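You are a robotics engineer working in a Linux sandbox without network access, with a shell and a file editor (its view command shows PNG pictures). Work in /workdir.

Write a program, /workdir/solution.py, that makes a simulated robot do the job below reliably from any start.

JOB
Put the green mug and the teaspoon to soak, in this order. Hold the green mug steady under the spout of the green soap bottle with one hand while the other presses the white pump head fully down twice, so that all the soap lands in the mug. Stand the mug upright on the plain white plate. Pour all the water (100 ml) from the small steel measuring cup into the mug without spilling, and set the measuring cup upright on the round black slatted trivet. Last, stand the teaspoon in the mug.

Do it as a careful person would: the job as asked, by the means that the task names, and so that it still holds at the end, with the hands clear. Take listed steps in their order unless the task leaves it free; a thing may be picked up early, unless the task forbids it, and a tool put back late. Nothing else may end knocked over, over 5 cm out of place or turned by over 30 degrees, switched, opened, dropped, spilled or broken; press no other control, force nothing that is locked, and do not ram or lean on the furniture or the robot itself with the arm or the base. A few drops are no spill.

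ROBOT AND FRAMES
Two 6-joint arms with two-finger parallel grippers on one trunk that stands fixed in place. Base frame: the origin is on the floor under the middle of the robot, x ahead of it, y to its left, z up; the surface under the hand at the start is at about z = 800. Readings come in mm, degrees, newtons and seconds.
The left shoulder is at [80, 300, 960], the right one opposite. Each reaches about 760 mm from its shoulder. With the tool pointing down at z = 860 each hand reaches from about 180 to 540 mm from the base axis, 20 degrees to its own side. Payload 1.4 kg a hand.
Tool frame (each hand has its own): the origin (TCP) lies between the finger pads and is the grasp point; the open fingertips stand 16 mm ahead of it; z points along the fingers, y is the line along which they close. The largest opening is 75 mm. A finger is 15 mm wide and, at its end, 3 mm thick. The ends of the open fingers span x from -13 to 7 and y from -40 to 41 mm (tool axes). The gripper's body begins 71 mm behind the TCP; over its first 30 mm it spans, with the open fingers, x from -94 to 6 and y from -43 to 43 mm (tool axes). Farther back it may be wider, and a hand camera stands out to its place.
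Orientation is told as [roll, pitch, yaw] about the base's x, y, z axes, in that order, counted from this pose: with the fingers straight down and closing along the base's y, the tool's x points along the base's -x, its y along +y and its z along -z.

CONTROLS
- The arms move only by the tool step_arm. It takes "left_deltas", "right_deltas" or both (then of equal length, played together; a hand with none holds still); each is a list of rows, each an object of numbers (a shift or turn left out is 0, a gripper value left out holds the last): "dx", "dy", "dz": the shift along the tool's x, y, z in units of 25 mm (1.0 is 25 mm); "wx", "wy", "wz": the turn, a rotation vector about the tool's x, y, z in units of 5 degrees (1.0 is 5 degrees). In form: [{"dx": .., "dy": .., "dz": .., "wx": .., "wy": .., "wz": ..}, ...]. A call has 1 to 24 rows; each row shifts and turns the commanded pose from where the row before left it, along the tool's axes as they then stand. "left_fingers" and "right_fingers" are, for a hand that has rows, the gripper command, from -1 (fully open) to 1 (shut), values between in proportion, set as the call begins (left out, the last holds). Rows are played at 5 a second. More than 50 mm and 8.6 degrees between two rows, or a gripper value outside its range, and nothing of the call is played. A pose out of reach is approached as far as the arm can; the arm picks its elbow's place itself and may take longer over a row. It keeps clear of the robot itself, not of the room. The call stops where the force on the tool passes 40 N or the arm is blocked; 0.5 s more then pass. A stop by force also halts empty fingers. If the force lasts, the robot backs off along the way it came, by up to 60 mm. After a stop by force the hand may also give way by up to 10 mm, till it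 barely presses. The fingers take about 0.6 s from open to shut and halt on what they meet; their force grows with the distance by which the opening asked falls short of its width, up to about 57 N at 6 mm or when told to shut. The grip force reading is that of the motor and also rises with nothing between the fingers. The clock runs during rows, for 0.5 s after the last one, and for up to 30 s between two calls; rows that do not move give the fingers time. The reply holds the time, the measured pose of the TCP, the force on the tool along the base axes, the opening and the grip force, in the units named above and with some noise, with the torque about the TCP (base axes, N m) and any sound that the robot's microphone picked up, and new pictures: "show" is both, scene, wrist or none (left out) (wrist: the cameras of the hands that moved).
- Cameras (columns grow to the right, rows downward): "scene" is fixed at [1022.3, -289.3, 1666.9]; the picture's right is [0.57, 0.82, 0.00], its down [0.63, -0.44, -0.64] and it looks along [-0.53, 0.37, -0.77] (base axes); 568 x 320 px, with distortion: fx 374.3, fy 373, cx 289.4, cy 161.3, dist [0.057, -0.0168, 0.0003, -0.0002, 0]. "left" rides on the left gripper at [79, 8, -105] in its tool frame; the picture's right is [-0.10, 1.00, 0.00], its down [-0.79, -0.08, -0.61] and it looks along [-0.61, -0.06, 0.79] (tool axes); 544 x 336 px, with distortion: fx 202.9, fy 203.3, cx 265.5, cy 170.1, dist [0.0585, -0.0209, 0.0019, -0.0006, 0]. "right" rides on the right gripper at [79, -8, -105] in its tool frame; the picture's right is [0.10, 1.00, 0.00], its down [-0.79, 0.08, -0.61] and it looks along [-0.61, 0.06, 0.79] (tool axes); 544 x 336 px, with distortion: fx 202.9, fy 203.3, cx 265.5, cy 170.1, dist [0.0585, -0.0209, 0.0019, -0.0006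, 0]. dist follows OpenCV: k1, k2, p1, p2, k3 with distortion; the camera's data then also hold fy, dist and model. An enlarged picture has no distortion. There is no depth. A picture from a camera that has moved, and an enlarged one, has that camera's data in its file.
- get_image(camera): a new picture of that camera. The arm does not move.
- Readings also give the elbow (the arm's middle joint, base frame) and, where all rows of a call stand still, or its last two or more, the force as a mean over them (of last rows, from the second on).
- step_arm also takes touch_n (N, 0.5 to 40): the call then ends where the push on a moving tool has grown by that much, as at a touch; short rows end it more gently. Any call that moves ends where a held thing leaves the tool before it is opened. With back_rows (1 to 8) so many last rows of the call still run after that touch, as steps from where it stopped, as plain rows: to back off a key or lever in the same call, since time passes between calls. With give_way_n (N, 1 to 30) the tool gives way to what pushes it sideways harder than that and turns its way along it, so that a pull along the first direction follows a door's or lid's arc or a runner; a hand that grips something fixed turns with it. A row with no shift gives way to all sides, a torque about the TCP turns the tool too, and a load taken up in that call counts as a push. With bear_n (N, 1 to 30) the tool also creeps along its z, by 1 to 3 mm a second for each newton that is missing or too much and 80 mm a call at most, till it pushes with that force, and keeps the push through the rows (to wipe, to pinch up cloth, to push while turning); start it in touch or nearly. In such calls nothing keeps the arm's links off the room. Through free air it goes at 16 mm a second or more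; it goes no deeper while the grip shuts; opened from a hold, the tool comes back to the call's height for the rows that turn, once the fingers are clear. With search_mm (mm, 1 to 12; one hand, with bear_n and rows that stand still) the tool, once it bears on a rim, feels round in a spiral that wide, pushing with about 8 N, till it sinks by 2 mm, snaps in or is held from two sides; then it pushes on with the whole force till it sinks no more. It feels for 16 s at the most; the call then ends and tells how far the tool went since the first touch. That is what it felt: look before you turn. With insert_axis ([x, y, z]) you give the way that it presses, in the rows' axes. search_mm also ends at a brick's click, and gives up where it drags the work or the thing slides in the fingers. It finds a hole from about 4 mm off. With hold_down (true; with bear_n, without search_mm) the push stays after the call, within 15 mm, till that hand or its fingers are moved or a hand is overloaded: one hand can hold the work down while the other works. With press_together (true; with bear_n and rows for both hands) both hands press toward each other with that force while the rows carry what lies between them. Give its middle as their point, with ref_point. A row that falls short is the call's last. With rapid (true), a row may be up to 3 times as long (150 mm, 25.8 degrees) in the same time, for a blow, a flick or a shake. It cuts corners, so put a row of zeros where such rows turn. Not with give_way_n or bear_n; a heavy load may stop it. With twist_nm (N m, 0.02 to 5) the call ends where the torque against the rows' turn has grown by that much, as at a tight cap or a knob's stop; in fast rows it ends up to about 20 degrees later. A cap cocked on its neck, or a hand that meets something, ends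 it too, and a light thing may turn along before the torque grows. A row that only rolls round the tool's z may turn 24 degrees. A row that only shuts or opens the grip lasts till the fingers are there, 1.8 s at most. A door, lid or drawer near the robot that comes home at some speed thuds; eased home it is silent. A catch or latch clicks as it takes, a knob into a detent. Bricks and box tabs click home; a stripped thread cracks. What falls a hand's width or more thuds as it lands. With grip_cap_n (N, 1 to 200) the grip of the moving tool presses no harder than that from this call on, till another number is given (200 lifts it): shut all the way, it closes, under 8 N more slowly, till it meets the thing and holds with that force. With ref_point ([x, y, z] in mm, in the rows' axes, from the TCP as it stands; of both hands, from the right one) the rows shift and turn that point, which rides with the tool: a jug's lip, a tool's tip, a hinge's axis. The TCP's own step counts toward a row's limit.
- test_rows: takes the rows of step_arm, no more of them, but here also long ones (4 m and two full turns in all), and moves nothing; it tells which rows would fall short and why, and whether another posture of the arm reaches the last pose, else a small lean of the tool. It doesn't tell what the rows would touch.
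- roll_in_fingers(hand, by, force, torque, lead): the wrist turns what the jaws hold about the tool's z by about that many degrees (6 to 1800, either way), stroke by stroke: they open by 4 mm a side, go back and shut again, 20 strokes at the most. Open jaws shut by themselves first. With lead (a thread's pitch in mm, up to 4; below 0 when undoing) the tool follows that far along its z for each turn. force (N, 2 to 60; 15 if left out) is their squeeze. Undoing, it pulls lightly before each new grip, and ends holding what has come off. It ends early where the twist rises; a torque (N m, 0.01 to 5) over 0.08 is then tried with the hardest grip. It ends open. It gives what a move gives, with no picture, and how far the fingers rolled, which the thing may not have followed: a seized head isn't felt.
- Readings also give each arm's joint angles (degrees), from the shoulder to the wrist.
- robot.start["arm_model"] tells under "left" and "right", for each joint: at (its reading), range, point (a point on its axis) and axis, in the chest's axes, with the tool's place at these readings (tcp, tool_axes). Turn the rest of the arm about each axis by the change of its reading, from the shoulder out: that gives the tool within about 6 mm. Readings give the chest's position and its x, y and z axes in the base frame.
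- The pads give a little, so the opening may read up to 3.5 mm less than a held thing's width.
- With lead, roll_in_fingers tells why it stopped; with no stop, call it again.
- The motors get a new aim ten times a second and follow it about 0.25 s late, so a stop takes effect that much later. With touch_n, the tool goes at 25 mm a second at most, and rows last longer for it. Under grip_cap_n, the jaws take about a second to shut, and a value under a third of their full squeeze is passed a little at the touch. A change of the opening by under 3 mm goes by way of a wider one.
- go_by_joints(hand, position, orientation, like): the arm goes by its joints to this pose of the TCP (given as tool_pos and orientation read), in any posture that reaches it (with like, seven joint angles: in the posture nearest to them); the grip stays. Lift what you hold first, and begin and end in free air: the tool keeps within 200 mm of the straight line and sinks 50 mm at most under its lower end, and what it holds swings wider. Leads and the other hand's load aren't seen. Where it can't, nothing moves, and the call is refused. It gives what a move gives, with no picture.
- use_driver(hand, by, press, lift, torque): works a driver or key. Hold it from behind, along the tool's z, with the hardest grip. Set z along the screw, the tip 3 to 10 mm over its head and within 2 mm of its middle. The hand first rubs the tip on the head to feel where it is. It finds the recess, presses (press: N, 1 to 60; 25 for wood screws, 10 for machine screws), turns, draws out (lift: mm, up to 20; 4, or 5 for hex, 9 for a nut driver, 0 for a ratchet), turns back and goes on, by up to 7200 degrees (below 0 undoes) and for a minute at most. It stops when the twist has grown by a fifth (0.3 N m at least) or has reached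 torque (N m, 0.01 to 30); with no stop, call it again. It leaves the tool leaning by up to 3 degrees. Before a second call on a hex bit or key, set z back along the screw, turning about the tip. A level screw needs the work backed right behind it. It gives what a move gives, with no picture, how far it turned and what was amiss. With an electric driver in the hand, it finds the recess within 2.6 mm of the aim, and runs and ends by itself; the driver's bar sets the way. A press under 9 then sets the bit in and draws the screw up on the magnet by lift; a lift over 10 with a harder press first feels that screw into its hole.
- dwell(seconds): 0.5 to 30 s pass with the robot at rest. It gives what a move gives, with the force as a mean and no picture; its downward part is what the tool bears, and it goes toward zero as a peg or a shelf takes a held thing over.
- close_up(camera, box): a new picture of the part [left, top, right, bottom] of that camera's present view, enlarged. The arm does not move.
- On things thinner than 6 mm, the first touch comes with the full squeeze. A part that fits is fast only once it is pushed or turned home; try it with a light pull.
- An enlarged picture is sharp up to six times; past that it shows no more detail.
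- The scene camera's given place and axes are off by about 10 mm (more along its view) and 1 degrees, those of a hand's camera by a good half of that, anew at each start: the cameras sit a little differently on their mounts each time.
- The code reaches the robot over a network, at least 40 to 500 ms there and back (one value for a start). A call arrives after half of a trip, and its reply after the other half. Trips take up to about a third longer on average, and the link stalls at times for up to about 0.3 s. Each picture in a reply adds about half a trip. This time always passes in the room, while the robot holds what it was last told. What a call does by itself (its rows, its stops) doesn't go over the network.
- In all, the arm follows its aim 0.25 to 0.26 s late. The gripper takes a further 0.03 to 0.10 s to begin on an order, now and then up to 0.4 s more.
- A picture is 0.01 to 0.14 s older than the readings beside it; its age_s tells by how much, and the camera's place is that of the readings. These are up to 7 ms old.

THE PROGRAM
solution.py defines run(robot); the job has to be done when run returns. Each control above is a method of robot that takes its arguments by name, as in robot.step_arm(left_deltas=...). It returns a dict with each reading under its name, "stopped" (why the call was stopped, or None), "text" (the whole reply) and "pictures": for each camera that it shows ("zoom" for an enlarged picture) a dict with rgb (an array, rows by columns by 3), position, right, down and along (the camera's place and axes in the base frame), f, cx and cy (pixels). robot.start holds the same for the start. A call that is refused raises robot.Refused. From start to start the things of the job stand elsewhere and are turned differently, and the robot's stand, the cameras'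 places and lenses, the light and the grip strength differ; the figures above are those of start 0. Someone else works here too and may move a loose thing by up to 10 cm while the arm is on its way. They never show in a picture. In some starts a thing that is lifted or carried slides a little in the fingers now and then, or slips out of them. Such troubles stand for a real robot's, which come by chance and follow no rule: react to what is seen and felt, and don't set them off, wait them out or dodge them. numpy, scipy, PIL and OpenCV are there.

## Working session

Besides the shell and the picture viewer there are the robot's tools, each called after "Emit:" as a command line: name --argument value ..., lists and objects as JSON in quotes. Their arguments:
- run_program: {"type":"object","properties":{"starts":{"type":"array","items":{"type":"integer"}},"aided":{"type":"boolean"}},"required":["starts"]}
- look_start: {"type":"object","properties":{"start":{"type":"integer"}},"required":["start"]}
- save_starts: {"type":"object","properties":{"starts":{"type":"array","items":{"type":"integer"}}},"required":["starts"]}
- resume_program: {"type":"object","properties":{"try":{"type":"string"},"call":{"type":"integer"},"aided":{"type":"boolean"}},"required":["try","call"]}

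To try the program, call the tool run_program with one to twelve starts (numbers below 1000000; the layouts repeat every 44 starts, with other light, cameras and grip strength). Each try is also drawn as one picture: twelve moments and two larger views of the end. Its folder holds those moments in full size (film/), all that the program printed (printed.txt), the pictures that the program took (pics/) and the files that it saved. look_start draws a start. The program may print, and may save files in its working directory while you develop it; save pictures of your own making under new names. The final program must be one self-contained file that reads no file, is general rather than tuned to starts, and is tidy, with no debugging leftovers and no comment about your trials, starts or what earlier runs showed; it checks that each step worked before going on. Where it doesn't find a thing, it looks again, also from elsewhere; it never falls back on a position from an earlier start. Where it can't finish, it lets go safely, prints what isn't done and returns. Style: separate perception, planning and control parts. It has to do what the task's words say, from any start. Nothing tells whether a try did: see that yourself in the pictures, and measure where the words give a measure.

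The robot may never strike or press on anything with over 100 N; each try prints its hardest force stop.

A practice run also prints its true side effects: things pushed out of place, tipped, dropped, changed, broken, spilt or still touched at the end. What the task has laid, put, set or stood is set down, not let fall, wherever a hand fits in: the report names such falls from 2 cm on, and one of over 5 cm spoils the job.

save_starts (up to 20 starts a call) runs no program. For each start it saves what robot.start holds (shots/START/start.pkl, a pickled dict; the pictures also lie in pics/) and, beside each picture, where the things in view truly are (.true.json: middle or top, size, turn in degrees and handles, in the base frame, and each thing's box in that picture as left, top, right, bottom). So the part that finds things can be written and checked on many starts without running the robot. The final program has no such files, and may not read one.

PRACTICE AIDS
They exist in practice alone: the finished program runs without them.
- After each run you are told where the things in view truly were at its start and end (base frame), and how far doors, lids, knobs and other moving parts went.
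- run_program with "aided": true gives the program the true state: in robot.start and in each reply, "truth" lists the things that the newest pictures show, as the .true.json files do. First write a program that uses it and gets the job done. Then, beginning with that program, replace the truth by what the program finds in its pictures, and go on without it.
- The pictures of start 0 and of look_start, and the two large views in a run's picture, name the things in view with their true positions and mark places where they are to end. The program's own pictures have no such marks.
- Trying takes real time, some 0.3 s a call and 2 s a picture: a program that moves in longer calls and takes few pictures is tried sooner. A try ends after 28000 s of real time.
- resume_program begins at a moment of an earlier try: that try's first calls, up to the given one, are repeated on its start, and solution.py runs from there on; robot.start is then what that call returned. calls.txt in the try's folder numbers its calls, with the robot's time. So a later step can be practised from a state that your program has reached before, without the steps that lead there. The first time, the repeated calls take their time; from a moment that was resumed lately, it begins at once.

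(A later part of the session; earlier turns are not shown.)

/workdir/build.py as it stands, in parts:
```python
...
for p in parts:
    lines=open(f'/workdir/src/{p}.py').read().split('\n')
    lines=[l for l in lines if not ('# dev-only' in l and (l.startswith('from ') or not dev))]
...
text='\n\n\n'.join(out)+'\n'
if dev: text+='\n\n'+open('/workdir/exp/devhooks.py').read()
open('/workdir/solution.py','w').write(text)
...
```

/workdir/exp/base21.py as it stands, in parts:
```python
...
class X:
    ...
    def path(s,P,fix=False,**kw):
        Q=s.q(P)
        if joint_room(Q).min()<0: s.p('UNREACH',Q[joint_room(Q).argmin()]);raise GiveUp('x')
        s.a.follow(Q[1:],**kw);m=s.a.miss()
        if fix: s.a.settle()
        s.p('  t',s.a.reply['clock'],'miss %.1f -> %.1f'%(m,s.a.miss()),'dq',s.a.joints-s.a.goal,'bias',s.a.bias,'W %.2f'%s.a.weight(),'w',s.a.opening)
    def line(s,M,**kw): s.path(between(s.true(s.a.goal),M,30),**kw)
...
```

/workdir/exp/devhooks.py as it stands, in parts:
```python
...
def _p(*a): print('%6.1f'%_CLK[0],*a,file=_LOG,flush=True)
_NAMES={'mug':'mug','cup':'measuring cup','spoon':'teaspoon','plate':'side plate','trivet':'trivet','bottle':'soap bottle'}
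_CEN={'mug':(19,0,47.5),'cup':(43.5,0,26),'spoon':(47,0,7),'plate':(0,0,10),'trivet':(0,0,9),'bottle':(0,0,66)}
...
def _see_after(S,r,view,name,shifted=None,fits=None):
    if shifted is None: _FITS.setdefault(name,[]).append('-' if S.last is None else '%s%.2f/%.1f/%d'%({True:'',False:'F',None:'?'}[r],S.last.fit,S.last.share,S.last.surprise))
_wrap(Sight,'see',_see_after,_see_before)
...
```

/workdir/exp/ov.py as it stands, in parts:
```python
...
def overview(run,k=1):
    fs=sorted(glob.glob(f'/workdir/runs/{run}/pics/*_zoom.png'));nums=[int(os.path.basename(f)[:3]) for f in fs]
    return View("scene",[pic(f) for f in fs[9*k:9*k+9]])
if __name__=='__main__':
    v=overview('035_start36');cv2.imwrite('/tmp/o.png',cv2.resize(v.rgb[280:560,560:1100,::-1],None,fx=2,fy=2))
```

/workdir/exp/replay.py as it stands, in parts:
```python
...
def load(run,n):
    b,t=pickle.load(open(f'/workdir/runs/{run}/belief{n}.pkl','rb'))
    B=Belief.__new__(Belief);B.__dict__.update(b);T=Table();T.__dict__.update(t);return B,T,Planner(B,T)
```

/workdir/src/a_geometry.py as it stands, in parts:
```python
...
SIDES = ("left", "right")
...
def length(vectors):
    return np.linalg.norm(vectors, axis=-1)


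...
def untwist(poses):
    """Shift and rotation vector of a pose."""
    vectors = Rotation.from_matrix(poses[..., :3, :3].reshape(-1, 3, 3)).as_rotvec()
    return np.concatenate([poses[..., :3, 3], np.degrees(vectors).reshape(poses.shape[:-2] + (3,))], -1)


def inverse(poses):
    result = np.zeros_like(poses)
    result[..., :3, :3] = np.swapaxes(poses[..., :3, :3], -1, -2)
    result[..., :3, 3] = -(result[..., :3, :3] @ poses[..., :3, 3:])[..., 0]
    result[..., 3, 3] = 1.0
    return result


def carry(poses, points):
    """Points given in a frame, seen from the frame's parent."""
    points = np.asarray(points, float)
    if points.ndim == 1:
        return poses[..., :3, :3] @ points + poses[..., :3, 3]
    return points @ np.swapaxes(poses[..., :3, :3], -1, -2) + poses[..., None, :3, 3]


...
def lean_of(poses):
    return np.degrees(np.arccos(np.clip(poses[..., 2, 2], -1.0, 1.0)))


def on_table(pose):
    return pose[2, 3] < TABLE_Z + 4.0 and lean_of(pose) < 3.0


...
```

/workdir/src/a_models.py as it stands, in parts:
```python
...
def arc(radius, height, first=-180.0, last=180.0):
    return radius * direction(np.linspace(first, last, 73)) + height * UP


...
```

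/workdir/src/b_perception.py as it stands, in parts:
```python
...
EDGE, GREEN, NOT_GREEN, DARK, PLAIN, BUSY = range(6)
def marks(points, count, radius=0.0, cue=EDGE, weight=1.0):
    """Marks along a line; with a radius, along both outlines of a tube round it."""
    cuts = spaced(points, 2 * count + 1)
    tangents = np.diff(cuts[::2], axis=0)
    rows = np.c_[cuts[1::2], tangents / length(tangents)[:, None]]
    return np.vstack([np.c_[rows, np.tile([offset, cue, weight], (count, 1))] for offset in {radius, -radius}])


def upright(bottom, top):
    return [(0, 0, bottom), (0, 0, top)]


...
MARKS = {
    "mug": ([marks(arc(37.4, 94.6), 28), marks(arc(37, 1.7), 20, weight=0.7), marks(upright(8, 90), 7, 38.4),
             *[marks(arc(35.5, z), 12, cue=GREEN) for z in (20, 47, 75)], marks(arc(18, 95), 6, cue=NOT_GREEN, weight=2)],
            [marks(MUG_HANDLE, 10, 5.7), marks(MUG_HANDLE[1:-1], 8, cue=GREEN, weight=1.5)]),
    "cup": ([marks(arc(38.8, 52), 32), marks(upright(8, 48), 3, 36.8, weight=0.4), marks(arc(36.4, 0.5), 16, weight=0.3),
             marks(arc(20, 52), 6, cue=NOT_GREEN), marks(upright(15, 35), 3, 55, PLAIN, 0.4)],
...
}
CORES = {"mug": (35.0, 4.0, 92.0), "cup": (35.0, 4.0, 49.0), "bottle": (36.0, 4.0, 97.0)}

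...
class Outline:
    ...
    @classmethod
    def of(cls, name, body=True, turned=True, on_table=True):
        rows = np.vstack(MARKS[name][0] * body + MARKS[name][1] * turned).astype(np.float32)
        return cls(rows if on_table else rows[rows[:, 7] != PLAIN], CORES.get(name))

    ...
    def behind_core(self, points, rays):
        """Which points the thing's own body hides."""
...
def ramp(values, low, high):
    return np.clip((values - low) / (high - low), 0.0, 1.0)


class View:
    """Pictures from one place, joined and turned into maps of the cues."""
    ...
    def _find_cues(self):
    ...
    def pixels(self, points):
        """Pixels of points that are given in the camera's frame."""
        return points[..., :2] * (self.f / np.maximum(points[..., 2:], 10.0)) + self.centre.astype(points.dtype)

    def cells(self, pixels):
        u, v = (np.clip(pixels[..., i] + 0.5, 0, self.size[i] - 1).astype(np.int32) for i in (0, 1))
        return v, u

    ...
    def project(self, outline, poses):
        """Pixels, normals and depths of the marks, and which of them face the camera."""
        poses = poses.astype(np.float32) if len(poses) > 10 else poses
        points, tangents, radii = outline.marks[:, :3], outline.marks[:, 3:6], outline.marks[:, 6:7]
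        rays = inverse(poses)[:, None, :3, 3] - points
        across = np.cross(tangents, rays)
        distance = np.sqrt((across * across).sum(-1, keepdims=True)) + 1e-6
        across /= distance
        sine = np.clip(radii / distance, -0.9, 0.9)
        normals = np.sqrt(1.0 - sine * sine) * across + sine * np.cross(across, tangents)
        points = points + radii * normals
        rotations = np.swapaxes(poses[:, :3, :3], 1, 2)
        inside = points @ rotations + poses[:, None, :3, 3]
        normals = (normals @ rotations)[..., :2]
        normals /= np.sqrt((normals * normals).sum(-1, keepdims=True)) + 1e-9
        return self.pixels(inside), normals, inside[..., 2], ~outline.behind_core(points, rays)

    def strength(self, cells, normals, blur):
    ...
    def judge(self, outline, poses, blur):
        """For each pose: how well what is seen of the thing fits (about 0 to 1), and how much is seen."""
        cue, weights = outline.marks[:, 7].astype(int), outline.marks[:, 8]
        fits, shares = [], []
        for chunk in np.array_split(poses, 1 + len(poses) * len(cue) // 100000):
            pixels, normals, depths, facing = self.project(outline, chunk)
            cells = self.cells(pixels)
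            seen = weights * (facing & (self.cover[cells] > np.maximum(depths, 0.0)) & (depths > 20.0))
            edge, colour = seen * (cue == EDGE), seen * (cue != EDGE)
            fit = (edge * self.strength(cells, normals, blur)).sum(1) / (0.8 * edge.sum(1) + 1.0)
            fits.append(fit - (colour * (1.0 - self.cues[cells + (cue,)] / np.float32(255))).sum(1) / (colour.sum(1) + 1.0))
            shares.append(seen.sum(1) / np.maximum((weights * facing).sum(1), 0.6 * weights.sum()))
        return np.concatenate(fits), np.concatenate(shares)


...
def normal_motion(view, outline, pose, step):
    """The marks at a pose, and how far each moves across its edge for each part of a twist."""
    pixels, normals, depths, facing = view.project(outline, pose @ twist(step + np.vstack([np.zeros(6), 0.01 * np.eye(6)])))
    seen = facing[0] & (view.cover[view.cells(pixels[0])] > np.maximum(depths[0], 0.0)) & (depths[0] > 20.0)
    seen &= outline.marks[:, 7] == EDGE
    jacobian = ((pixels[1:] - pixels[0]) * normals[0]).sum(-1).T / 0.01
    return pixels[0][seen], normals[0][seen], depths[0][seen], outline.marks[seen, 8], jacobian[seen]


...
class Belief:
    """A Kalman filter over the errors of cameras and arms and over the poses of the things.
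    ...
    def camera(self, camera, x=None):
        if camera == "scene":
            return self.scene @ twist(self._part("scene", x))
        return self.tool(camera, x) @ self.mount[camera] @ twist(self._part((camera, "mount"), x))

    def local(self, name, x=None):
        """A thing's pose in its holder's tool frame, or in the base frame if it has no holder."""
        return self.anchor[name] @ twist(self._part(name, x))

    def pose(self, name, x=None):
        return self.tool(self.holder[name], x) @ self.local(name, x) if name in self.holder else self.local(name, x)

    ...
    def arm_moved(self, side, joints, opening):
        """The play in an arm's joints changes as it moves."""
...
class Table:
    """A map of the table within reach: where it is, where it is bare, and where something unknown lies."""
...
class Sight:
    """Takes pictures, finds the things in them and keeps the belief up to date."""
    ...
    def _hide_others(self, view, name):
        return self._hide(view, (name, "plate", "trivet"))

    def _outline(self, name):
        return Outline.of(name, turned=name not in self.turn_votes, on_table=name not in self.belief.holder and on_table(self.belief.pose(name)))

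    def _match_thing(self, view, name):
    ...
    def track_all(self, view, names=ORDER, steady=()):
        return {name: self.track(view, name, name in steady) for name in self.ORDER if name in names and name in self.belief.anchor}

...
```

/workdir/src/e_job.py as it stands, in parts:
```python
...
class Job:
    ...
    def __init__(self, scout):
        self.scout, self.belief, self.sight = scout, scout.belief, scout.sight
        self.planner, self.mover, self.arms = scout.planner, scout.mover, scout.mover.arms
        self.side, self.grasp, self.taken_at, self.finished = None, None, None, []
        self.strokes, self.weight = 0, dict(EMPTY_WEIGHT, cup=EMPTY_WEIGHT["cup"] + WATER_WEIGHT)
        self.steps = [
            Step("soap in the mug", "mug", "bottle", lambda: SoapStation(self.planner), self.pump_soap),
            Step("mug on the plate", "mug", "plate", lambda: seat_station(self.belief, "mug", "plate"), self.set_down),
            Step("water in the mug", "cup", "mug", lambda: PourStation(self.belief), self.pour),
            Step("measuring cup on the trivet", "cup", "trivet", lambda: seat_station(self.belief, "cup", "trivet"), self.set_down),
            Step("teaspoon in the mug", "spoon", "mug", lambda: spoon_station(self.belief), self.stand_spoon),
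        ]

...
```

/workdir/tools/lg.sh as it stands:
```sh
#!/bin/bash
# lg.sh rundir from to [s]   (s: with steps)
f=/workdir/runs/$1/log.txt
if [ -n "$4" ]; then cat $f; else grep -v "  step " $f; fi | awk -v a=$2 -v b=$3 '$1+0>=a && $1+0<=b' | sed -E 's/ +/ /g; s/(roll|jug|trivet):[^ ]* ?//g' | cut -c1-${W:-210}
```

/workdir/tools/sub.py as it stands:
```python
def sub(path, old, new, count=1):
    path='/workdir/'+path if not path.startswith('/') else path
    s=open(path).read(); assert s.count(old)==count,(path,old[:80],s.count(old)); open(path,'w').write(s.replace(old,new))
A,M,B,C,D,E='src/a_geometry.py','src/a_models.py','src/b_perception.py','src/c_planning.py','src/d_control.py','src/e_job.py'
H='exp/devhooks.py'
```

```bash
cd /workdir; cat > exp/held.py <<'E'
import sys;sys.path[:0]=['/workdir/exp','/workdir/src']
from b_perception import *
import b_perception as bp
import pickle,glob,copy
cv2.setNumThreads(1)
np.set_printoptions(precision=1,suppress=True,linewidth=200)
NAMES={'mug':'mug','cup':'measuring cup','spoon':'teaspoon','plate':'side plate','trivet':'trivet','bottle':'soap bottle'}
CEN={'mug':(19,0,47.5),'cup':(43.5,0,26),'spoon':(47,0,7),'plate':(0,0,10),'trivet':(0,0,9),'bottle':(0,0,66)}
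def mkview(d):
    v=View.__new__(View);v.camera,v.f,v.centre=d['camera'],d['f'],d['centre'];v.rgb=cv2.imdecode(d['png'],1);v.size=v.rgb.shape[1::-1]
    v.blank=np.unpackbits(d['blank'])[:v.size[0]*v.size[1]].reshape(v.size[::-1]).astype(bool);v.cover=np.where(v.blank,0,np.inf).astype(np.float32);v._find_cues();return v
def mkbelief(d):
    B=Belief.__new__(Belief);B.__dict__.update(copy.deepcopy(d['belief']));return B
def err(B,name,tr):
    return carry(B.pose(name),CEN[name])-tr[NAMES[name]]['centre']
def draw(view,S,names,sc=1.5):
    im=cv2.resize(view.rgb,None,fx=sc,fy=sc,interpolation=cv2.INTER_CUBIC);B=S.belief
    for name in names:
        eye=S._hide_others(view,name);o=S._outline(name);px,nr,dp,fc=view.project(o,(eye@B.pose(name))[None])[:4]
        seen=view.cover[view.cells(px[0])]>dp[0]
        for p,n,f,m,s,d in zip(px[0],nr[0],fc[0],o.marks,seen,dp[0]):
            if not f or d<20 or abs(p).max()>5000: continue
            p=(p+.5)*sc-.5;t=np.array([-n[1],n[0]])*1.0*sc
            if m[7]==0: cv2.line(im,tuple(np.int32((p-t)*16)),tuple(np.int32((p+t)*16)),(255,0,0) if s else (0,0,255),1,cv2.LINE_AA,4)
    return im
def segments(run,name):
    seg=[];last=None
    for f in sorted(glob.glob(f'/workdir/runs/{run}/track*.pkl')):
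        d=pickle.load(open(f,'rb'));b=d['belief']
        key=(b['holder'][name],b['anchor'][name].tobytes()) if name in b['holder'] else None
        if key!=last and seg: yield seg;seg=[]
        last=key
        if key: seg.append(d)
    if seg: yield seg
def replay(run,name,verbose=False,save=None):
    out=[]
    for seg in segments(run,name):
        B=mkbelief(seg[0]);S=Sight(None,B);S.table=Table();fits=[]
        see=S.see
        def logged(view,n,shifted=None,*a,**k):
            S.last=None;r=see(view,n,shifted,*a,**k)
            if n==name and shifted is None: fits.append('-' if S.last is None else '%s%.2f/%.1f/%d'%({True:'',False:'F',None:'?'}[r],S.last.fit,S.last.share,S.last.surprise))
            return r
        S.see=logged
        for i,d in enumerate(seg):
            for sd in SIDES: B.arm_moved(sd,d['belief']['joints'][sd],d['belief']['opening'][sd])
            S.turn_votes=copy.deepcopy(d['votes']);v=mkview(d)
            S.track_all(v,d['names'],d['steady']);fits.append('|')
            if save: cv2.imwrite(f'{save}/{run}_{d["n"]:03d}.png',draw(v,S,[name],2)[...,::-1])
            if i+1<len(seg) and seg[i+1]['camera']=='scene' and d['camera']!='scene': continue
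            tr=d['truth'];ref=err(B,'trivet',tr)*0 
            ref=np.r_[err(B,'mug' if name=='cup' else 'plate',tr)[:2],0]
            if length(ref)>12: ref=np.r_[err(B,'trivet',tr)[:2],0]
            e=err(B,name,tr)-ref;t=lean_of(B.pose(name))-tr[NAMES[name]]['tilt']
            sag=untwist(inverse(B.anchor[name]) @ B.local(name))[4]
            out.append((run,d['n'],length(e[:2]),e[2],t,tr[NAMES[name]]['tilt']))
            if verbose: print(run,d['n'],'e',e.round(),'tilt %d/%d sag %d'%(lean_of(B.pose(name)),tr[NAMES[name]]['tilt'],sag),' '.join(fits))
            fits.clear()
    return out
def job(a): return replay(*a)
if __name__=='__main__':
    name=sys.argv[1];runs=[r.split('/')[-1] for r in sorted(glob.glob('/workdir/runs/'+(sys.argv[2] if len(sys.argv)>2 else '03[89]_*')))]
    if len(runs)==1: replay(runs[0],name,True,'/tmp/held' if len(sys.argv)>3 else None)
    else:
        from multiprocessing import Pool
        res=sum(Pool(2).map(job,[(r,name) for r in runs],1),[])
        a=np.array([r[2:5] for r in res]);print(len(a),'rms xy,z,tilt',np.sqrt((a**2).mean(0)),'n|z|>4:',(abs(a[:,1])>4).sum(),'n xy>6:',(a[:,0]>6).sum(),'n tilt>4',(abs(a[:,2])>4).sum())
        print(' '.join('%s/%d:%d,%d,%d'%(r[0][2]+'_'+r[0][9:],*r[1:5]) for r in res if r[2]>7 or abs(r[3])>5 or abs(r[4])>5))
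E
mkdir -p /tmp/held; cd exp; time python3 held.py cup; time python3 held.py mug
```

```text
137 rms xy,z,tilt [5.1 3.5 2.1] n|z|>4: 21 n xy>6: 15 n tilt>4 8
8_100/55:8,0,-1 8_100/64:8,0,0 8_100/73:9,0,0 8_115/58:12,9,-4 8_115/60:16,13,-6 8_115/62:16,14,-3 8_115/64:14,10,0 8_115/65:26,-2,-2 8_115/67:4,5,0 8_115/69:5,6,-1 8_117/88:3,9,-5 8_117/90:2,8,-4 8_117/92:2,8,-4 8_117/94:2,6,-2 8_117/95:7,3,-2 8_117/97:1,6,-2 8_117/99:0,5,-1 8_60/60:4,5,-1 8_60/62:7,6,0 8_60/64:8,6,-2 8_60/65:8,-5,-2 8_60/67:14,8,-11 8_60/69:12,6,-8 8_60/71:9,6,-8
156 rms xy,z,tilt [2.2 1.4 0.6] n|z|>4: 0 n xy>6: 0 n tilt>4 0

real	0m33.059s
user	1m0.324s
sys	0m0.411s

real	0m39.777s
user	1m14.850s
sys	0m0.666s
```

```bash
cd /workdir/exp; for r in 115 60 117; do python3 held.py cup 038_start$r s; done; python3 - <<'E'
import cv2,numpy as np,glob
def crop(f):
    im=cv2.imread(f)
    if im.shape[1]<1150: return cv2.resize(im[170:430,400:680],(440,408),interpolation=cv2.INTER_CUBIC)
    m=(im[...,2]>200)&(im[...,1]<60)&(im[...,0]<60);ys,xs=np.nonzero(m);cx,cy=int(xs.mean()),int(ys.mean())
    im=cv2.copyMakeBorder(im,300,300,300,300,0);return cv2.resize(im[cy+300-230:cy+300+230,cx+300-248:cx+300+248],(440,408))
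fs=['115_055','115_057','115_059','115_060','60_059','60_066','60_067','117_087']
ims=[crop('/tmp/held/038_start%s.png'%f) for f in fs]
for im,f in zip(ims,fs): cv2.putText(im,f,(3,14),0,0.5,(0,0,255),1)
cv2.imwrite('/workdir/view/g1.png',np.vstack([np.hstack(ims[:4]),np.hstack(ims[4:])]))
E
```

```text
038_start115 56 e [ 0.  2. -0.] tilt 1/1 sag 0 0.55/0.4/1 | 0.92/0.8/1 |
038_start115 58 e [12.  3.  9.] tilt 2/7 sag -2 ?0.29/0.4/1 0.61/0.4/1 | 0.78/0.4/16 |
038_start115 60 e [16.  4. 13.] tilt 0/7 sag -1 0.71/0.3/10 | 0.71/0.8/8 |
038_start115 62 e [16.  4. 14.] tilt 1/5 sag -1 0.73/0.3/6 | 0.67/0.8/9 |
038_start115 64 e [15.  2. 11.] tilt 20/21 sag -2 ?0.67/0.3/7 0.65/0.3/0 | 0.71/0.8/23 |
038_start115 65 e [  9. -25.  -2.] tilt 101/104 sag 4 0.60/0.4/9 |
038_start115 67 e [4. 1. 6.] tilt 9/10 sag -7 0.69/0.3/1 | F0.75/0.8/31 0.81/0.8/6 |
038_start115 69 e [6. 1. 6.] tilt 10/12 sag -10 ?0.25/0.5/4 0.67/0.3/2 | F0.71/0.8/25 0.85/0.8/4 |
038_start115 80 e [ 0. -1.  0.] tilt 0/0 sag 0 0.74/0.4/0 | 0.94/0.8/0 |
038_start115 89 e [-2. -1. -3.] tilt 2/0 sag 0 0.74/0.4/5 | 0.89/0.7/10 |
038_start115 91 e [0. 0. 0.] tilt 2/4 sag -3 0.79/0.4/4 | 0.84/0.7/1 |
038_start115 93 e [-1.  0.  1.] tilt 2/4 sag -2 0.81/0.3/1 | 0.84/0.7/0 |
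038_start115 95 e [-1.  1.  1.] tilt 3/4 sag -3 0.80/0.4/0 | 0.83/0.7/0 |
038_start60 56 e [ 6. -0.  4.] tilt 0/1 sag 0 0.71/0.4/1 | 0.85/0.7/1 |
038_start60 58 e [2. 1. 4.] tilt 2/4 sag -1 0.59/0.4/4 | 0.71/0.7/4 |
038_start60 60 e [4. 3. 5.] tilt 2/4 sag -1 0.58/0.3/3 | 0.66/0.7/3 |
038_start60 62 e [6. 4. 6.] tilt 0/1 sag -1 0.64/0.3/2 | 0.65/0.8/2 |
038_start60 64 e [7. 5. 6.] tilt 20/23 sag 0 0.55/0.3/0 | 0.64/0.7/1 |
038_start60 65 e [ 8.  4. -5.] tilt 103/106 sag 1 0.50/0.3/0 |
038_start60 67 e [14.  4.  8.] tilt 1/13 sag -1 ?0.16/0.3/2 ?0.45/0.5/7 | 0.71/0.7/9 |
038_start60 69 e [12. -2.  7.] tilt 3/12 sag -2 ?0.09/0.3/0 ?0.45/0.6/4 | 0.75/0.7/8 |
038_start60 71 e [10. -2.  7.] tilt 3/12 sag -4 ?0.14/0.4/0 ?0.38/0.7/3 | 0.77/0.7/3 |
038_start117 53 e [3. 1. 1.] tilt 1/0 sag -1 0.65/0.3/0 | 0.90/0.7/0 |
038_start117 55 e [ 2.  0. -0.] tilt 2/2 sag -2 0.64/0.4/0 | 0.81/0.7/0 |
038_start117 57 e [2. 1. 1.] tilt 2/3 sag -2 0.57/0.4/0 | 0.77/0.7/0 |
038_start117 77 e [ 2. -1.  2.] tilt 1/0 sag 0 0.55/0.4/0 | 0.83/0.7/0 |
038_start117 79 e [1. 3. 1.] tilt 1/1 sag 0 0.55/0.4/0 | 0.90/0.6/0 |
038_start117 81 e [1. 3. 1.] tilt 1/1 sag 0 0.58/0.4/0 | 0.87/0.7/0 |
038_start117 83 e [1. 2. 1.] tilt 2/4 sag -2 0.47/0.4/0 | 0.89/0.7/0 |
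038_start117 85 e [1. 3. 2.] tilt 21/22 sag -2 0.46/0.5/0 | 0.81/0.7/0 |
038_start117 86 e [-1.  2.  2.] tilt 104/105 sag -2 ?0.40/0.4/0 ?0.41/0.4/0 |
038_start117 88 e [4. 1. 9.] tilt 13/19 sag 1 ?0.34/0.5/0 0.56/0.3/1 | 0.89/0.7/0 |
038_start117 90 e [3. 0. 8.] tilt 13/18 sag 1 0.52/0.4/0 | 0.89/0.7/1 |
038_start117 92 e [2. 1. 8.] tilt 9/14 sag 1 0.52/0.4/1 | 0.89/0.7/1 |
038_start117 94 e [2. 2. 7.] tilt 25/28 sag -1 ?0.36/0.4/0 ?0.54/0.4/0 | 0.71/0.7/3 |
038_start117 95 e [2. 8. 3.] tilt 104/107 sag -1 ?0.40/0.5/2 ?0.44/0.5/1 |
038_start117 97 e [-1.  0.  7.] tilt 0/3 sag 0 0.47/0.4/3 | 0.85/0.6/2 |
038_start117 99 e [-0.  1.  5.] tilt 2/4 sag -2 ?0.39/0.4/1 ?0.53/0.4/2 | 0.87/0.7/0 |
038_start117 101 e [0. 1. 5.] tilt 2/3 sag -2 ?0.33/0.5/4 ?0.51/0.4/0 | 0.86/0.7/0 |
```

View /workdir/view/g1.png

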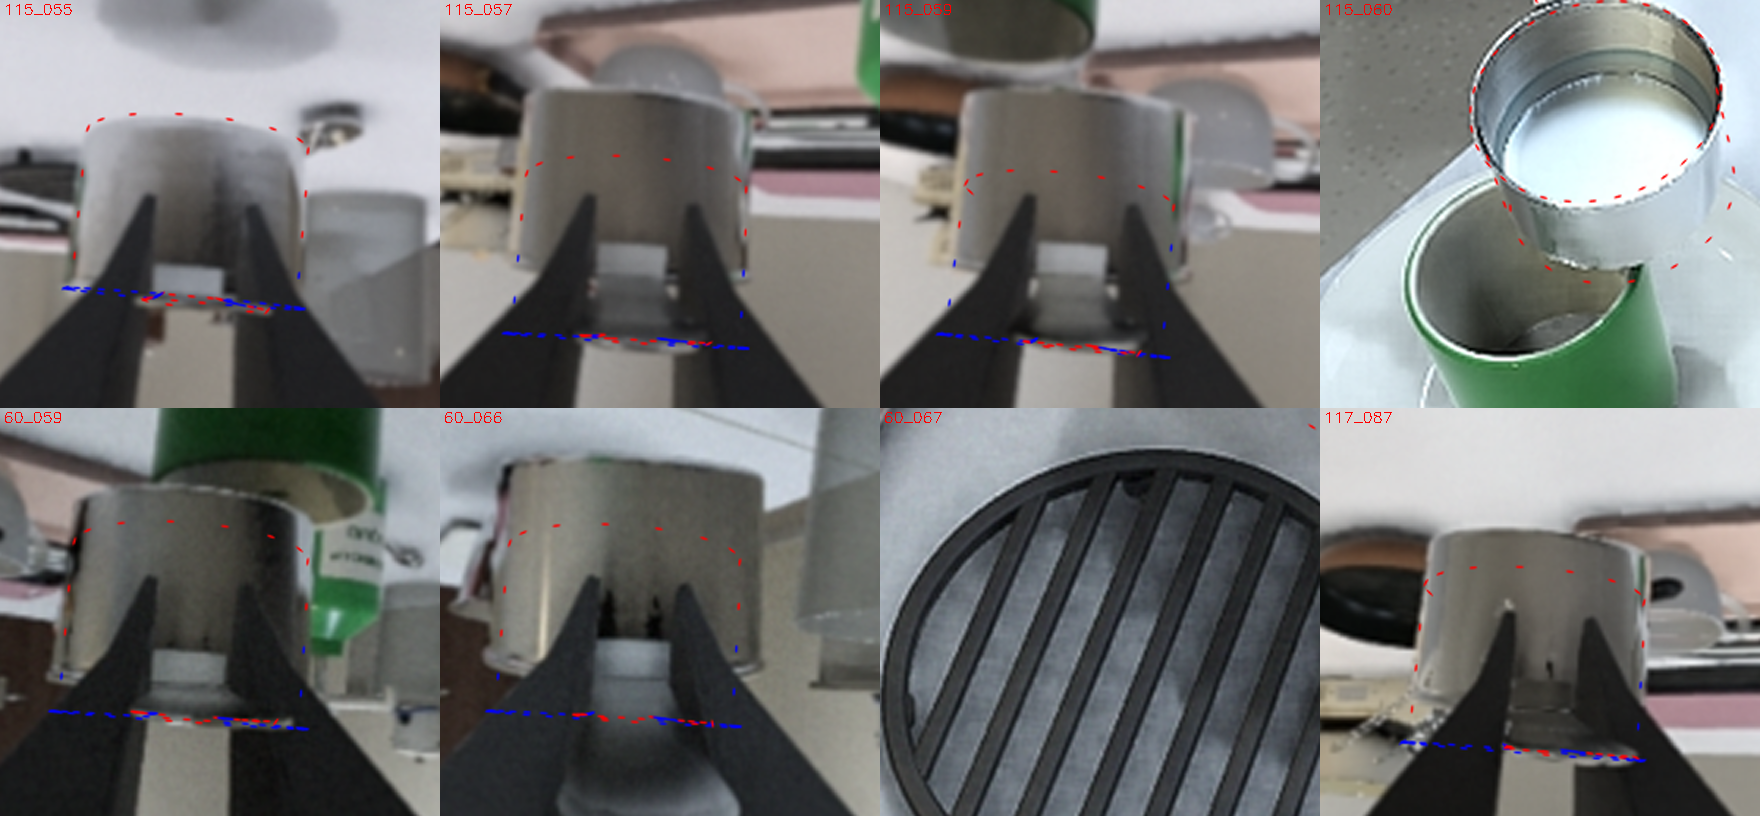

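```bash
cd /workdir; cp -r src /tmp/src_ctx9_a; grep -n "project(\|Outline.of(" src/*.py | cut -c1-170; PYTHONPATH=tools:$PYTHONPATH python3 - <<'E'
from sub import *
sub(B,'''    def of(cls, name, body=True, turned=True, on_table=True):
        rows = np.vstack(MARKS[name][0] * body + MARKS[name][1] * turned).astype(np.float32)
''','''    def of(cls, name, body=True, turned=True, on_table=True, held=False):
        rows = np.vstack(MARKS[name][0] * body + MARKS[name][1] * turned + HELD_MARKS.get(name, []) * held).astype(np.float32)
''')
sub(B,'''CORES = {"mug"''','''# A hand's camera sees the held cup from the side, where its foot and wall tell more than its rim.
HELD_MARKS = {"cup": [marks(arc(36.4, 0.5, -80, 80), 12), marks(upright(4, 44), 4, 36.8, weight=0.7), marks([(39, -6, 43), (39, 6, 43)], 3)]}
CORES = {"mug"''')
sub(B,'''        return Outline.of(name, turned=name not in self.turn_votes, on_table=name not in self.belief.holder and on_table(self.belief.pose(name)))
''','''        held = name in self.belief.holder
        return Outline.of(name, turned=name not in self.turn_votes, on_table=not held and on_table(self.belief.pose(name)), held=held)
''')
E
cd exp; python3 held.py cup
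```

```text
src/b_perception.py:178:    def project(self, outline, poses):
src/b_perception.py:205:            pixels, normals, depths, facing = self.project(outline, chunk)
src/b_perception.py:231:    pixels, normals, depths, facing = view.project(outline, pose @ twist(step + np.vstack([np.zeros(6), 0.01 * np.eye(6)])))
src/b_perception.py:532:        return Outline.of(name, turned=name not in self.turn_votes, on_table=name not in self.belief.holder and on_table(self.belief.pose(name)))
src/b_perception.py:581:        votes = self.turn_votes[name] = self.turn_votes[name] + evidence(*view.judge(Outline.of(name, body=False), poses, blur))
src/b_perception.py:651:        fit, share = view.judge(Outline.of(name, turned=False), poses, blur)
src/b_perception.py:655:        merit = evidence(*view.judge(Outline.of(name), eye @ poses, blur))
src/b_perception.py:658:        return [(pose, match(view, Outline.of(name), eye @ pose, spread, self.rng)) for pose in poses]
137 rms xy,z,tilt [2.8 1.3 1.3] n|z|>4: 1 n xy>6: 4 n tilt>4 2
8_100/55:9,0,0 8_100/64:9,0,0 8_100/73:9,0,0 8_60/67:9,2,-8
```

```bash
cd /workdir/exp; for r in 115 60 117 100; do python3 held.py cup 038_start$r s | cut -c10-; done
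```

```text
115 56 e [1. 1. 0.] tilt 0/1 sag 0 0.64/0.5/2 | 0.93/0.8/2 |
115 58 e [ 3. -0. -2.] tilt 4/7 sag -4 0.45/0.5/6 | 0.81/0.5/0 |
115 60 e [ 2. -0. -1.] tilt 5/7 sag -5 0.47/0.5/0 | 0.75/0.8/2 |
115 62 e [ 1. -0. -2.] tilt 3/5 sag -5 0.50/0.5/1 | 0.75/0.8/2 |
115 64 e [ 1.  1. -3.] tilt 20/21 sag -5 0.44/0.5/1 | 0.77/0.8/1 |
115 65 e [ 0.  0. -0.] tilt 103/104 sag -4 0.46/0.6/0 |
115 67 e [-1.  1. -2.] tilt 7/10 sag -5 0.48/0.5/1 | 0.74/0.8/1 |
115 69 e [ 1.  2. -2.] tilt 7/12 sag -7 0.44/0.6/1 | 0.73/0.8/3 |
115 80 e [ 1. -1.  0.] tilt 1/0 sag 0 0.82/0.5/0 | 0.93/0.8/1 |
115 89 e [ 1. -1.  0.] tilt 1/0 sag 0 0.77/0.5/0 | 0.86/0.8/1 |
115 91 e [ 1. -0.  0.] tilt 2/4 sag -3 0.74/0.5/2 | 0.82/0.8/1 |
115 93 e [-1. -0.  0.] tilt 2/4 sag -3 0.71/0.5/0 | 0.79/0.7/0 |
115 95 e [-1.  0.  1.] tilt 4/4 sag -3 0.66/0.5/0 | 0.82/0.7/1 |
60 56 e [ 5. -0.  2.] tilt 1/1 sag 0 0.64/0.5/0 | 0.83/0.8/0 |
60 58 e [ 0.  0. -0.] tilt 2/4 sag -1 0.56/0.5/1 | 0.74/0.7/1 |
60 60 e [-1.  0.  1.] tilt 3/4 sag -2 0.55/0.5/0 | 0.74/0.7/0 |
60 62 e [-0.  1.  1.] tilt 1/1 sag -2 0.63/0.5/0 | 0.69/0.7/0 |
60 64 e [-0.  0.  2.] tilt 22/23 sag -2 0.50/0.5/0 | 0.68/0.8/2 |
60 65 e [ 1. -0. -0.] tilt 105/106 sag -3 0.58/0.5/0 |
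60 67 e [9. 2. 3.] tilt 4/13 sag -3 ?0.38/0.6/10 ?0.49/0.7/2 | 0.72/0.7/6 |
60 69 e [ 3. -3. -2.] tilt 9/12 sag -9 0.50/0.7/9 | 0.74/0.7/7 |
60 71 e [ 0. -3. -2.] tilt 9/12 sag -9 0.47/0.7/1 | 0.81/0.7/2 |
117 53 e [3. 1. 1.] tilt 0/0 sag 0 0.75/0.5/0 | 0.88/0.7/0 |
117 55 e [ 2.  0. -0.] tilt 1/2 sag -1 0.73/0.5/0 | 0.80/0.8/0 |
117 57 e [2. 1. 1.] tilt 2/3 sag -1 0.62/0.5/0 | 0.67/0.8/0 |
117 77 e [ 2. -1.  2.] tilt 1/0 sag 0 0.73/0.5/0 | 0.81/0.8/1 |
117 79 e [1. 3. 1.] tilt 1/1 sag 0 0.67/0.5/0 | 0.84/0.7/1 |
117 81 e [1. 3. 0.] tilt 1/1 sag 0 0.64/0.5/0 | 0.83/0.8/0 |
117 83 e [1. 2. 0.] tilt 2/4 sag -2 0.58/0.5/0 | 0.86/0.7/0 |
117 85 e [1. 3. 1.] tilt 20/22 sag -2 0.60/0.6/0 | 0.77/0.8/0 |
117 86 e [-0.  2.  2.] tilt 103/105 sag -2 0.53/0.6/0 |
117 88 e [-1.  2.  2.] tilt 18/19 sag -3 0.47/0.6/0 | 0.90/0.8/0 |
117 90 e [-0.  0.  1.] tilt 16/18 sag -1 0.48/0.6/0 | 0.89/0.8/0 |
117 92 e [-1.  1.  1.] tilt 12/14 sag -1 0.53/0.5/0 | 0.87/0.8/0 |
117 94 e [1. 1. 1.] tilt 26/28 sag -2 0.48/0.5/0 | 0.60/0.8/1 |
117 95 e [2. 2. 3.] tilt 106/107 sag -2 0.58/0.6/0 |
117 97 e [0. 2. 1.] tilt 1/3 sag -2 0.55/0.6/0 | 0.79/0.7/1 |
117 99 e [1. 2. 0.] tilt 2/4 sag -2 0.61/0.6/0 | 0.83/0.8/0 |
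117 101 e [2. 2. 0.] tilt 1/3 sag -1 0.60/0.6/0 | 0.73/0.8/0 |
100 55 e [-1.  9. -1.] tilt 16/17 sag -17 0.52/0.5/6 | F0.82/0.7/27 0.87/0.7/2 |
100 64 e [-0.  9.  0.] tilt 13/13 sag -13 0.85/0.5/13 | 0.88/0.7/1 |
100 73 e [-0.  9. -1.] tilt 0/0 sag 0 0.77/0.8/0 | 0.85/0.6/0 |
100 75 e [-1.  5.  1.] tilt 0/0 sag 0 0.87/0.7/0 | 0.81/0.7/0 |
100 77 e [-1.  5.  0.] tilt 0/1 sag 0 0.86/0.7/0 | 0.80/0.7/0 |
100 88 e [-1.  3.  1.] tilt 1/0 sag 1 0.77/0.5/0 | 0.82/0.8/0 |
100 90 e [-1.  2.  3.] tilt 1/0 sag 1 0.76/0.5/1 | 0.87/0.8/1 |
100 92 e [-2.  3.  2.] tilt 1/0 sag 1 0.78/0.5/0 | 0.73/0.8/0 |
100 94 e [-2.  3.  1.] tilt 0/2 sag 0 0.79/0.5/0 | 0.75/0.8/0 |
100 96 e [-2.  2.  1.] tilt 22/23 sag 0 0.72/0.5/1 | 0.77/0.8/2 |
100 97 e [-1.  3.  1.] tilt 103/104 sag 0 0.75/0.5/0 |
100 99 e [-3.  3.  2.] tilt 2/2 sag 1 0.75/0.5/1 | 0.80/0.8/1 |
100 101 e [-2.  4.  1.] tilt 1/2 sag 1 0.78/0.5/0 | 0.73/0.8/0 |
100 103 e [-2.  3.  0.] tilt 1/2 sag 0 0.78/0.5/0 | 0.73/0.8/1 |
```

```bash
cd /workdir; cp -r src /tmp/src_ctx9_b; PYTHONPATH=tools:$PYTHONPATH python3 - <<'E'
from sub import *
sub(B,'''        """Pixels, normals and depths of the marks, and which of them face the camera."""''','''        """Pixels, normals and depths of the marks, and how well each faces the camera: an edge that points at it counts little."""''')
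sub(B,'''        return self.pixels(inside), normals, inside[..., 2], ~outline.behind_core(points, rays)
''','''        broadside = np.maximum(ramp(distance[..., 0] / np.sqrt((rays * rays).sum(-1)), 0.0, 0.5), outline.marks[:, 7] != EDGE)
        return self.pixels(inside), normals, inside[..., 2], broadside * ~outline.behind_core(points, rays)
''')
sub(B,'''            seen = weights * (facing & (self.cover''','''            seen = weights * facing * ((self.cover''')
sub(B,'''    seen = facing[0] & (view.cover''','''    seen = (facing[0] > 0.0) & (view.cover''')
sub(B,'''depths[0][seen], outline.marks[seen, 8], jacobian[seen]''','''depths[0][seen], (outline.marks[:, 8] * facing[0])[seen], jacobian[seen]''')
E
cd exp; python3 held.py cup; python3 held.py mug;  for r in 115 60; do python3 held.py cup 038_start$r s | cut -c10-; done
```

```text
137 rms xy,z,tilt [2.8 1.3 1.2] n|z|>4: 0 n xy>6: 3 n tilt>4 2
8_100/55:9,-1,0 8_100/64:9,0,0 8_100/73:8,0,0 8_60/67:4,0,-5
156 rms xy,z,tilt [2.2 1.4 0.6] n|z|>4: 0 n xy>6: 0 n tilt>4 0

115 56 e [1. 1. 0.] tilt 0/1 sag 0 0.72/0.5/3 | 0.93/0.8/3 |
115 58 e [ 4.  0. -2.] tilt 3/7 sag -3 0.61/0.6/6 | 0.81/0.5/0 |
115 60 e [ 2. -0. -2.] tilt 4/7 sag -4 0.65/0.6/0 | 0.75/0.8/3 |
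115 62 e [ 1. -0. -3.] tilt 2/5 sag -5 0.68/0.5/1 | 0.75/0.8/3 |
115 64 e [ 1.  1. -3.] tilt 20/21 sag -5 0.57/0.6/1 | 0.77/0.8/1 |
115 65 e [ 0.  0. -0.] tilt 104/104 sag -3 0.54/0.6/1 |
115 67 e [-1.  1. -2.] tilt 7/10 sag -5 0.65/0.6/0 | 0.73/0.8/2 |
115 69 e [ 1.  2. -2.] tilt 7/12 sag -7 0.52/0.6/1 | 0.74/0.8/3 |
115 80 e [ 1. -1.  1.] tilt 1/0 sag 0 0.86/0.5/0 | 0.93/0.8/1 |
115 89 e [ 1. -1.  0.] tilt 1/0 sag 0 0.82/0.5/0 | 0.86/0.8/1 |
115 91 e [ 1. -0.  0.] tilt 2/4 sag -3 0.71/0.6/2 | 0.82/0.8/2 |
115 93 e [-1. -0. -0.] tilt 2/4 sag -3 0.71/0.5/0 | 0.79/0.7/0 |
115 95 e [-1.  0.  0.] tilt 3/4 sag -3 0.67/0.5/1 | 0.82/0.7/1 |
60 56 e [ 5. -0.  2.] tilt 1/1 sag 0 0.71/0.6/0 | 0.82/0.8/0 |
60 58 e [ 0.  0. -0.] tilt 2/4 sag -1 0.69/0.5/1 | 0.74/0.7/1 |
60 60 e [-1.  0.  0.] tilt 3/4 sag -2 0.66/0.5/0 | 0.75/0.7/0 |
60 62 e [-0.  1.  0.] tilt 0/1 sag -2 0.71/0.5/0 | 0.70/0.7/0 |
60 64 e [0. 0. 1.] tilt 21/23 sag -1 0.59/0.5/0 | 0.69/0.8/1 |
60 65 e [ 1. -1. -0.] tilt 105/106 sag -2 0.64/0.5/0 |
60 67 e [ 4. -0. -1.] tilt 7/13 sag -6 0.44/0.6/9 | 0.77/0.7/8 |
60 69 e [ 1. -3. -2.] tilt 9/12 sag -9 0.56/0.7/2 | 0.76/0.7/4 |
60 71 e [-0. -3. -2.] tilt 9/12 sag -9 0.53/0.7/0 | 0.80/0.7/2 |
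```

```bash
cd /workdir/exp; sed -i "s/if r\[2\]>7 or abs(r\[3\])>5 or abs(r\[4\])>5/if r[2]>7 or abs(r[3])>5 or abs(r[4])>5 and name!='spoon'/" held.py; python3 held.py spoon; cp ../src/b_perception.py /tmp/b_new.py; cp /tmp/src_ctx9_b/b_perception.py ../src/; python3 held.py spoon; cp /tmp/b_new.py ../src/b_perception.py; W=200 ../tools/lg.sh 038_start116 700 770 | sed -E 's/(bottle|plate|cup):[^ ]* ?//g'
```

```text
85 rms xy,z,tilt [ 6.5  8.1 17.5] n|z|>4: 8 n xy>6: 10 n tilt>4 27
8_115/125:8,40,-8 8_115/155:8,1,-2 8_116/141:11,-9,-35 8_116/143:24,-11,-24 8_116/145:36,-22,-35 8_116/147:19,38,-56 8_116/149:19,39,-55 8_117/133:7,0,0 8_120/135:0,-5,3
85 rms xy,z,tilt [ 5.6  7.7 17.4] n|z|>4: 9 n xy>6: 8 n tilt>4 28
8_115/125:8,40,-8 8_115/155:7,2,0 8_116/141:5,-5,-35 8_116/145:34,-14,-35 8_116/147:17,36,-55 8_116/149:19,38,-53 8_116/166:10,-10,6 8_120/135:0,-5,3 8_60/86:7,0,-77
 700.0 settled right miss 1.4 W 0.6
 704.3 MOVED teaspoon [ -4. -15. 2.] -17.0
 710.0 hold [134, 135] None [67.] err[2 1 0] y-3 tilt 7/30
 712.4 view 136 right spoon:0.66/0.4/0,0.74/0.7/2,0.72/0.4/1 
 712.4 view 137 scene spoon:0.77/0.8/1 
 712.4 check right {'spoon': True} | spoon err[ 3 2 -1] y-2 tilt 14/32
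 712.4 route right 2 m26 gaps [44.4 33.2] to [ 4.8 54. 51.3 -6.6 11.5 4.4]
 725.6 view 138 right spoon:0.41/0.4/1 
 725.6 view 139 scene mug:0.60/1.0/0 spoon:0.43/0.8/3 
 725.6 check right {'mug': None} | mug err[1 0 0] y0 tilt 0/0
 729.9 BROUGHT spoon Station ('mug', 'plate') 104 1.2
 731.2 view 140 right spoon:0.55/0.4/1 
 731.2 view 141 scene mug:0.56/0.9/0 spoon:F-0.01/0.7/0,0.63/0.9/5 
 731.2 check right {'spoon': True, 'mug': None} | spoon err[ -6 -9 -11] y-28 tilt 67/103 | mug err[1 0 0] y0 tilt 0/0
 731.2 TROUBLE the spoon needs another way
 733.6 RECOVER 141
 733.6 route right 2 m26 gaps [17.4 30.8] to [ 9.3 61.8 38.8 -5.2 -28.1 -17. ]
 739.2 BROUGHT spoon Station ('mug', 'plate') 578 2.6
 740.5 view 142 right spoon:0.43/0.4/0 
 740.5 view 143 scene mug:0.51/0.8/0 spoon:F-0.13/0.8/2,0.73/0.8/9 
 740.5 check right {'spoon': True, 'mug': None} | spoon err[-24 18 -15] y4 tilt 64/85 | mug err[1 0 0] y0 tilt 0/0
 740.5 TROUBLE the spoon needs another way
 743.0 RECOVER 143
 743.0 route right 2 m26 gaps [22.9 33.1] to [ 0.5 63. 47.4 -31.9 32.3 -4.3]
 749.0 BROUGHT spoon Station ('mug', 'plate') 107 4.0
 750.2 view 144 right spoon:0.39/0.4/0 
 750.2 view 145 scene mug:?0.43/0.8/0,0.57/0.7/3 spoon:0.75/1.0/22 
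 750.2 check right {'spoon': True, 'mug': None} | spoon err[-27 -28 -31] y-110 tilt 68/102 | mug err[1 4 0] y-10 tilt 0/0
 750.2 TROUBLE the spoon needs another way
 752.7 RECOVER 145
 752.7 route right 2 m26 gaps [19.6 50. ] to [ 30.1 54.9 49.9 75.8 0.9 -105.3]
 765.5 BROUGHT spoon Station () 4 6.9
 766.8 view 146 right spoon:0.39/0.4/0 
 766.8 view 147 scene spoon:?0.20/0.5/3,?0.44/0.5/8 
 766.8 check right {'spoon': True} | spoon err[-5 23 44] y-9 tilt 33/92
 769.9 settled right miss 1.4 W 0.5
```

```bash
cd /workdir; W=170 tools/lg.sh 038_start117 534 592 s | sed -E 's/(bottle|plate|cup):[^ ]* ?//g'; W=170 tools/lg.sh 038_start63 178 252 s | sed -E 's/(bottle|plate|cup|spoon):[^ ]* ?//g'
```

```text
 534.7 step l 6 [ 528. -104.6 884.5] w 25.5 F [-8.5 5.8 -2.1] 
 534.7 PICK spoon left 19 [6.4 6.5 6.5] [12. 0. 0.]
 535.8 view 105 left spoon:0.62/0.9/0 
 535.8 view 106 scene spoon:0.70/0.4/0 
 535.8 check left {'spoon': True} | spoon err[7 2 0] y0 tilt 0/0
 538.1 step l 4 [ 526.4 -105.3 876.6] w 25.5 F [0.8 0. 2.2] 
 539.1 step l 2 [ 527.7 -102.7 873.3] w 25.5 F [-3.2 1.2 1.4] 
 540.0 step l 2 [ 528.5 -102.1 874.2] w 25.5 F [-3. 1.1 0.1] 
 540.0 settled left miss 1.7 W 0.0
 541.1 view 107 left spoon:0.62/1.0/0 
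 541.1 view 108 scene spoon:0.74/0.4/0 
 541.1 check left {'spoon': True} | spoon err[7 3 0] y0 tilt 0/0
 543.9 step l 6 [ 528.9 -101.5 842.3] w 25.5 F [-3.4 1.8 1.6] 
 544.9 step l 2 [ 530.1 -100.7 840.7] w 25.5 F [-1.1 -0.7 0.9] 
 544.9 settled left miss 1.1 W 0.0
 546.0 find left spoon True 0.55/0.6 err[-35 -77 0] y-95 tilt 0/0
 546.0 view 109 left spoon:F0.20/0.9/0,?0.24/0.9/2,0.53/0.6/1 
 546.0 view 110 scene spoon:?0.19/0.4/4 
 546.0 TROUBLE the spoon has been moved
 546.0 RECOVER 110
 550.0 step l 7 [530.7 -98.9 886.8] w 25.5 F [ 4.1 -2.7 -1.6] 
 550.0 route left 1 m26 gaps [59.7 60. ] to [ 39. -33.7 100.5 68.2 -2.9 -2.9]
 554.1 step l 15 [ 519.8 265.2 1072.5] w 25.5 F [-1.3 0.1 -2.5] 
 557.7 step l 15 [ 231.3 432.4 1130.1] w 25.5 F [ 2.1 -0.6 3.1] 
 559.7 step r 6 [ 229.5 -430.4 1128.6] w 26.0 F [ 0.6 0.6 -0.8] 
 559.7 route right 2 m26 gaps [60. 30.7] to [ 23. 16.4 121.4 6.8 -19.6 -23.6]
 563.7 step r 16 [ 533.2 -178.8 1150.1] w 26.0 F [-2. -2.2 -0.4] 
 566.3 step r 10 [ 494.3 -169.1 934. ] w 26.0 F [ 1.4 -0.7 1.8] 
 567.4 view 111 right spoon:?-0.52/0.4/0,?0.39/0.1/15 
 567.4 view 112 scene spoon:?0.16/0.2/1,?0.15/0.2/0 
 567.4 check right {'spoon': None} | spoon err[-35 -77 0] y-95 tilt 0/0
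 570.3 step r 6 [ 449.9 -179. 853.5] w 26.0 F [0.2 0.2 1.9] 
 570.3 PICK spoon right 15 [2.3 3.2 3.5] [ 0. -0. 0.]
 571.4 view 113 right spoon:F-0.27/1.0/1 
 571.4 view 114 scene spoon:?0.09/0.2/0,?0.05/0.2/0 
 571.4 check right {'spoon': None} | spoon err[-35 -77 0] y-95 tilt 0/0
 573.6 step r 4 [ 448.5 -178.8 845.1] w 26.0 F [ 0.1 -0.2 2.8] 
 574.7 step r 2 [ 447.7 -176.3 843.8] w 26.0 F [-2.8 -2.6 0.3] 
 575.7 step r 2 [ 450.3 -177.5 846.1] w 26.0 F [-0.7 -0.7 -0.5] 
 575.7 settled right miss 2.0 W -0.0
 576.8 view 115 right spoon:F-0.36/0.9/10 
 576.8 view 116 scene spoon:?0.12/0.3/0,?0.09/0.3/0 
 576.8 check right {'spoon': None} | spoon err[-35 -77 0] y-95 tilt 0/0
 579.6 MOVED teaspoon [-50. -18. 0.] 5.0
 579.6 step r 6 [ 449.9 -177.4 815.1] w 26.0 F [0.3 0.5 3.4] 
 579.6 settled right miss 1.4 W 0.3
 580.7 view 117 right spoon:F-0.26/0.7/10 
 580.7 view 118 scene 
 580.7 check right {'spoon': None} | spoon err[ 14 -59 0] y-100 tilt 0/18
 582.6 step r 2 [ 449.6 -177.6 814.4] w 26.0 F [-0.6 1.1 1.6] 
 582.6 settled right miss 1.7 W 0.3
 584.4 step r 6 [ 446.4 -178.2 806.5] w 26.0 F [-2.1 -0.7 6.9] 
 586.4 step r 6 [ 447.8 -177.3 806.6] w 0.0 F [-1.9 -0.6 6.7] 
 588.4 step r 6 [ 447.8 -179.5 806.6] w 25.8 F [-1.9 0. 6.9] 
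 590.6 step r 8 [ 451.1 -178. 856.3] w 26.0 F [-0.2 0.3 -2.9] 
 590.6 TROUBLE the fingers missed the spoon
 590.6 RECOVER 118
 178.4 step l 6 [379.1 47.4 868.7] w 13.8 F [-0.3 -0.1 -0.2] 
 180.9 step l 7 [379.6 46.3 874. ] w 13.8 F [ 1.6 -0.6 -4.9] 
 183.7 step l 8 [386.7 41. 930. ] w 0.0 F [0.5 0.2 0.1] stopped in row 8 (left hand): the held thing left the tool; the commanded pose is now the measured one
 183.7 TROUBLE the left arm was stopped: stopped in row 8 (left hand): the held thing left the tool; the commanded pose is now the measured one
 183.7 RECOVER 22
 186.0 step l 6 [386.6 40.8 930. ] w 20.0 F [0.3 0.5 0.6] 
 188.6 step l 7 [386.9 41.8 977.5] w 20.0 F [-1. -0.1 -3.1] 
 188.6 route left 1 m26 gaps [55. 60.] to [ 39. -33.7 100.5 68.2 -2.9 -2.9]
 194.2 step l 23 [ 228.7 429.8 1128.9] w 20.0 F [ 1.4 -0.5 2.3] 
 194.2 find scene mug True 0.95/0.7 err[2 3 1] y0 tilt 0/0
 194.2 look_at [385.6 -9.8 800. ]
 194.2 route right 2 m26 gaps [60. 37.8] to [24.9 37.3 84.5 36.9 28.2 51.1]
 206.1 step r 12 [ 450.1 -293.8 1078.8] w 20.1 F [-3.8 -0.8 -2.8] 
 209.8 step r 14 [473. -53. 863.2] w 20.1 F [-5.4 -2.1 0.7] 
 211.3 view 23 right mug:0.95/0.7/0,0.95/0.7/0,0.80/0.9/1 
 211.3 route right 2 m26 gaps [36.4 60. ] to [-39. -33.7 100.5 68.2 2.9 2.9]
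 232.0 step r 16 [ 404.7 -355.1 1112.5] w 20.1 F [2.3 0.6 1.4] 
 234.8 step r 9 [ 228.8 -428.3 1130.5] w 20.1 F [2.1 1.3 1.7] 
 237.1 step l 6 [ 227.7 429.9 1127.4] w 44.0 F [ 1.1 -1.2 -1.4] 
 237.1 route left 2 m26 gaps [60. 21.1] to [-30.3 21.7 94.1 48. -29.3 -57.4]
 242.5 step l 21 [385.7 159.4 974.1] w 44.0 F [-5.6 1.8 -3.4] 
 244.3 step l 4 [388.7 139.1 964.1] w 44.0 F [-2.7 1.5 0.2] 
 245.8 view 24 left mug:0.76/0.9/0 
 245.8 view 25 scene mug:0.95/0.7/0 
 245.8 check left {'mug': True} | mug err[2 3 1] y0 tilt 0/0
 250.2 step l 6 [386.7 50.9 917.8] w 44.0 F [-6.4 2.4 -1. ] 
 250.2 PICK mug left 0 [3.5 3.6 3.6] [-0. -0. -0.]
 251.6 view 26 left mug:0.75/0.8/0 
 251.6 view 27 scene mug:0.93/0.7/0 
 251.6 check left {'mug': True} | mug err[2 3 1] y0 tilt 0/0
```

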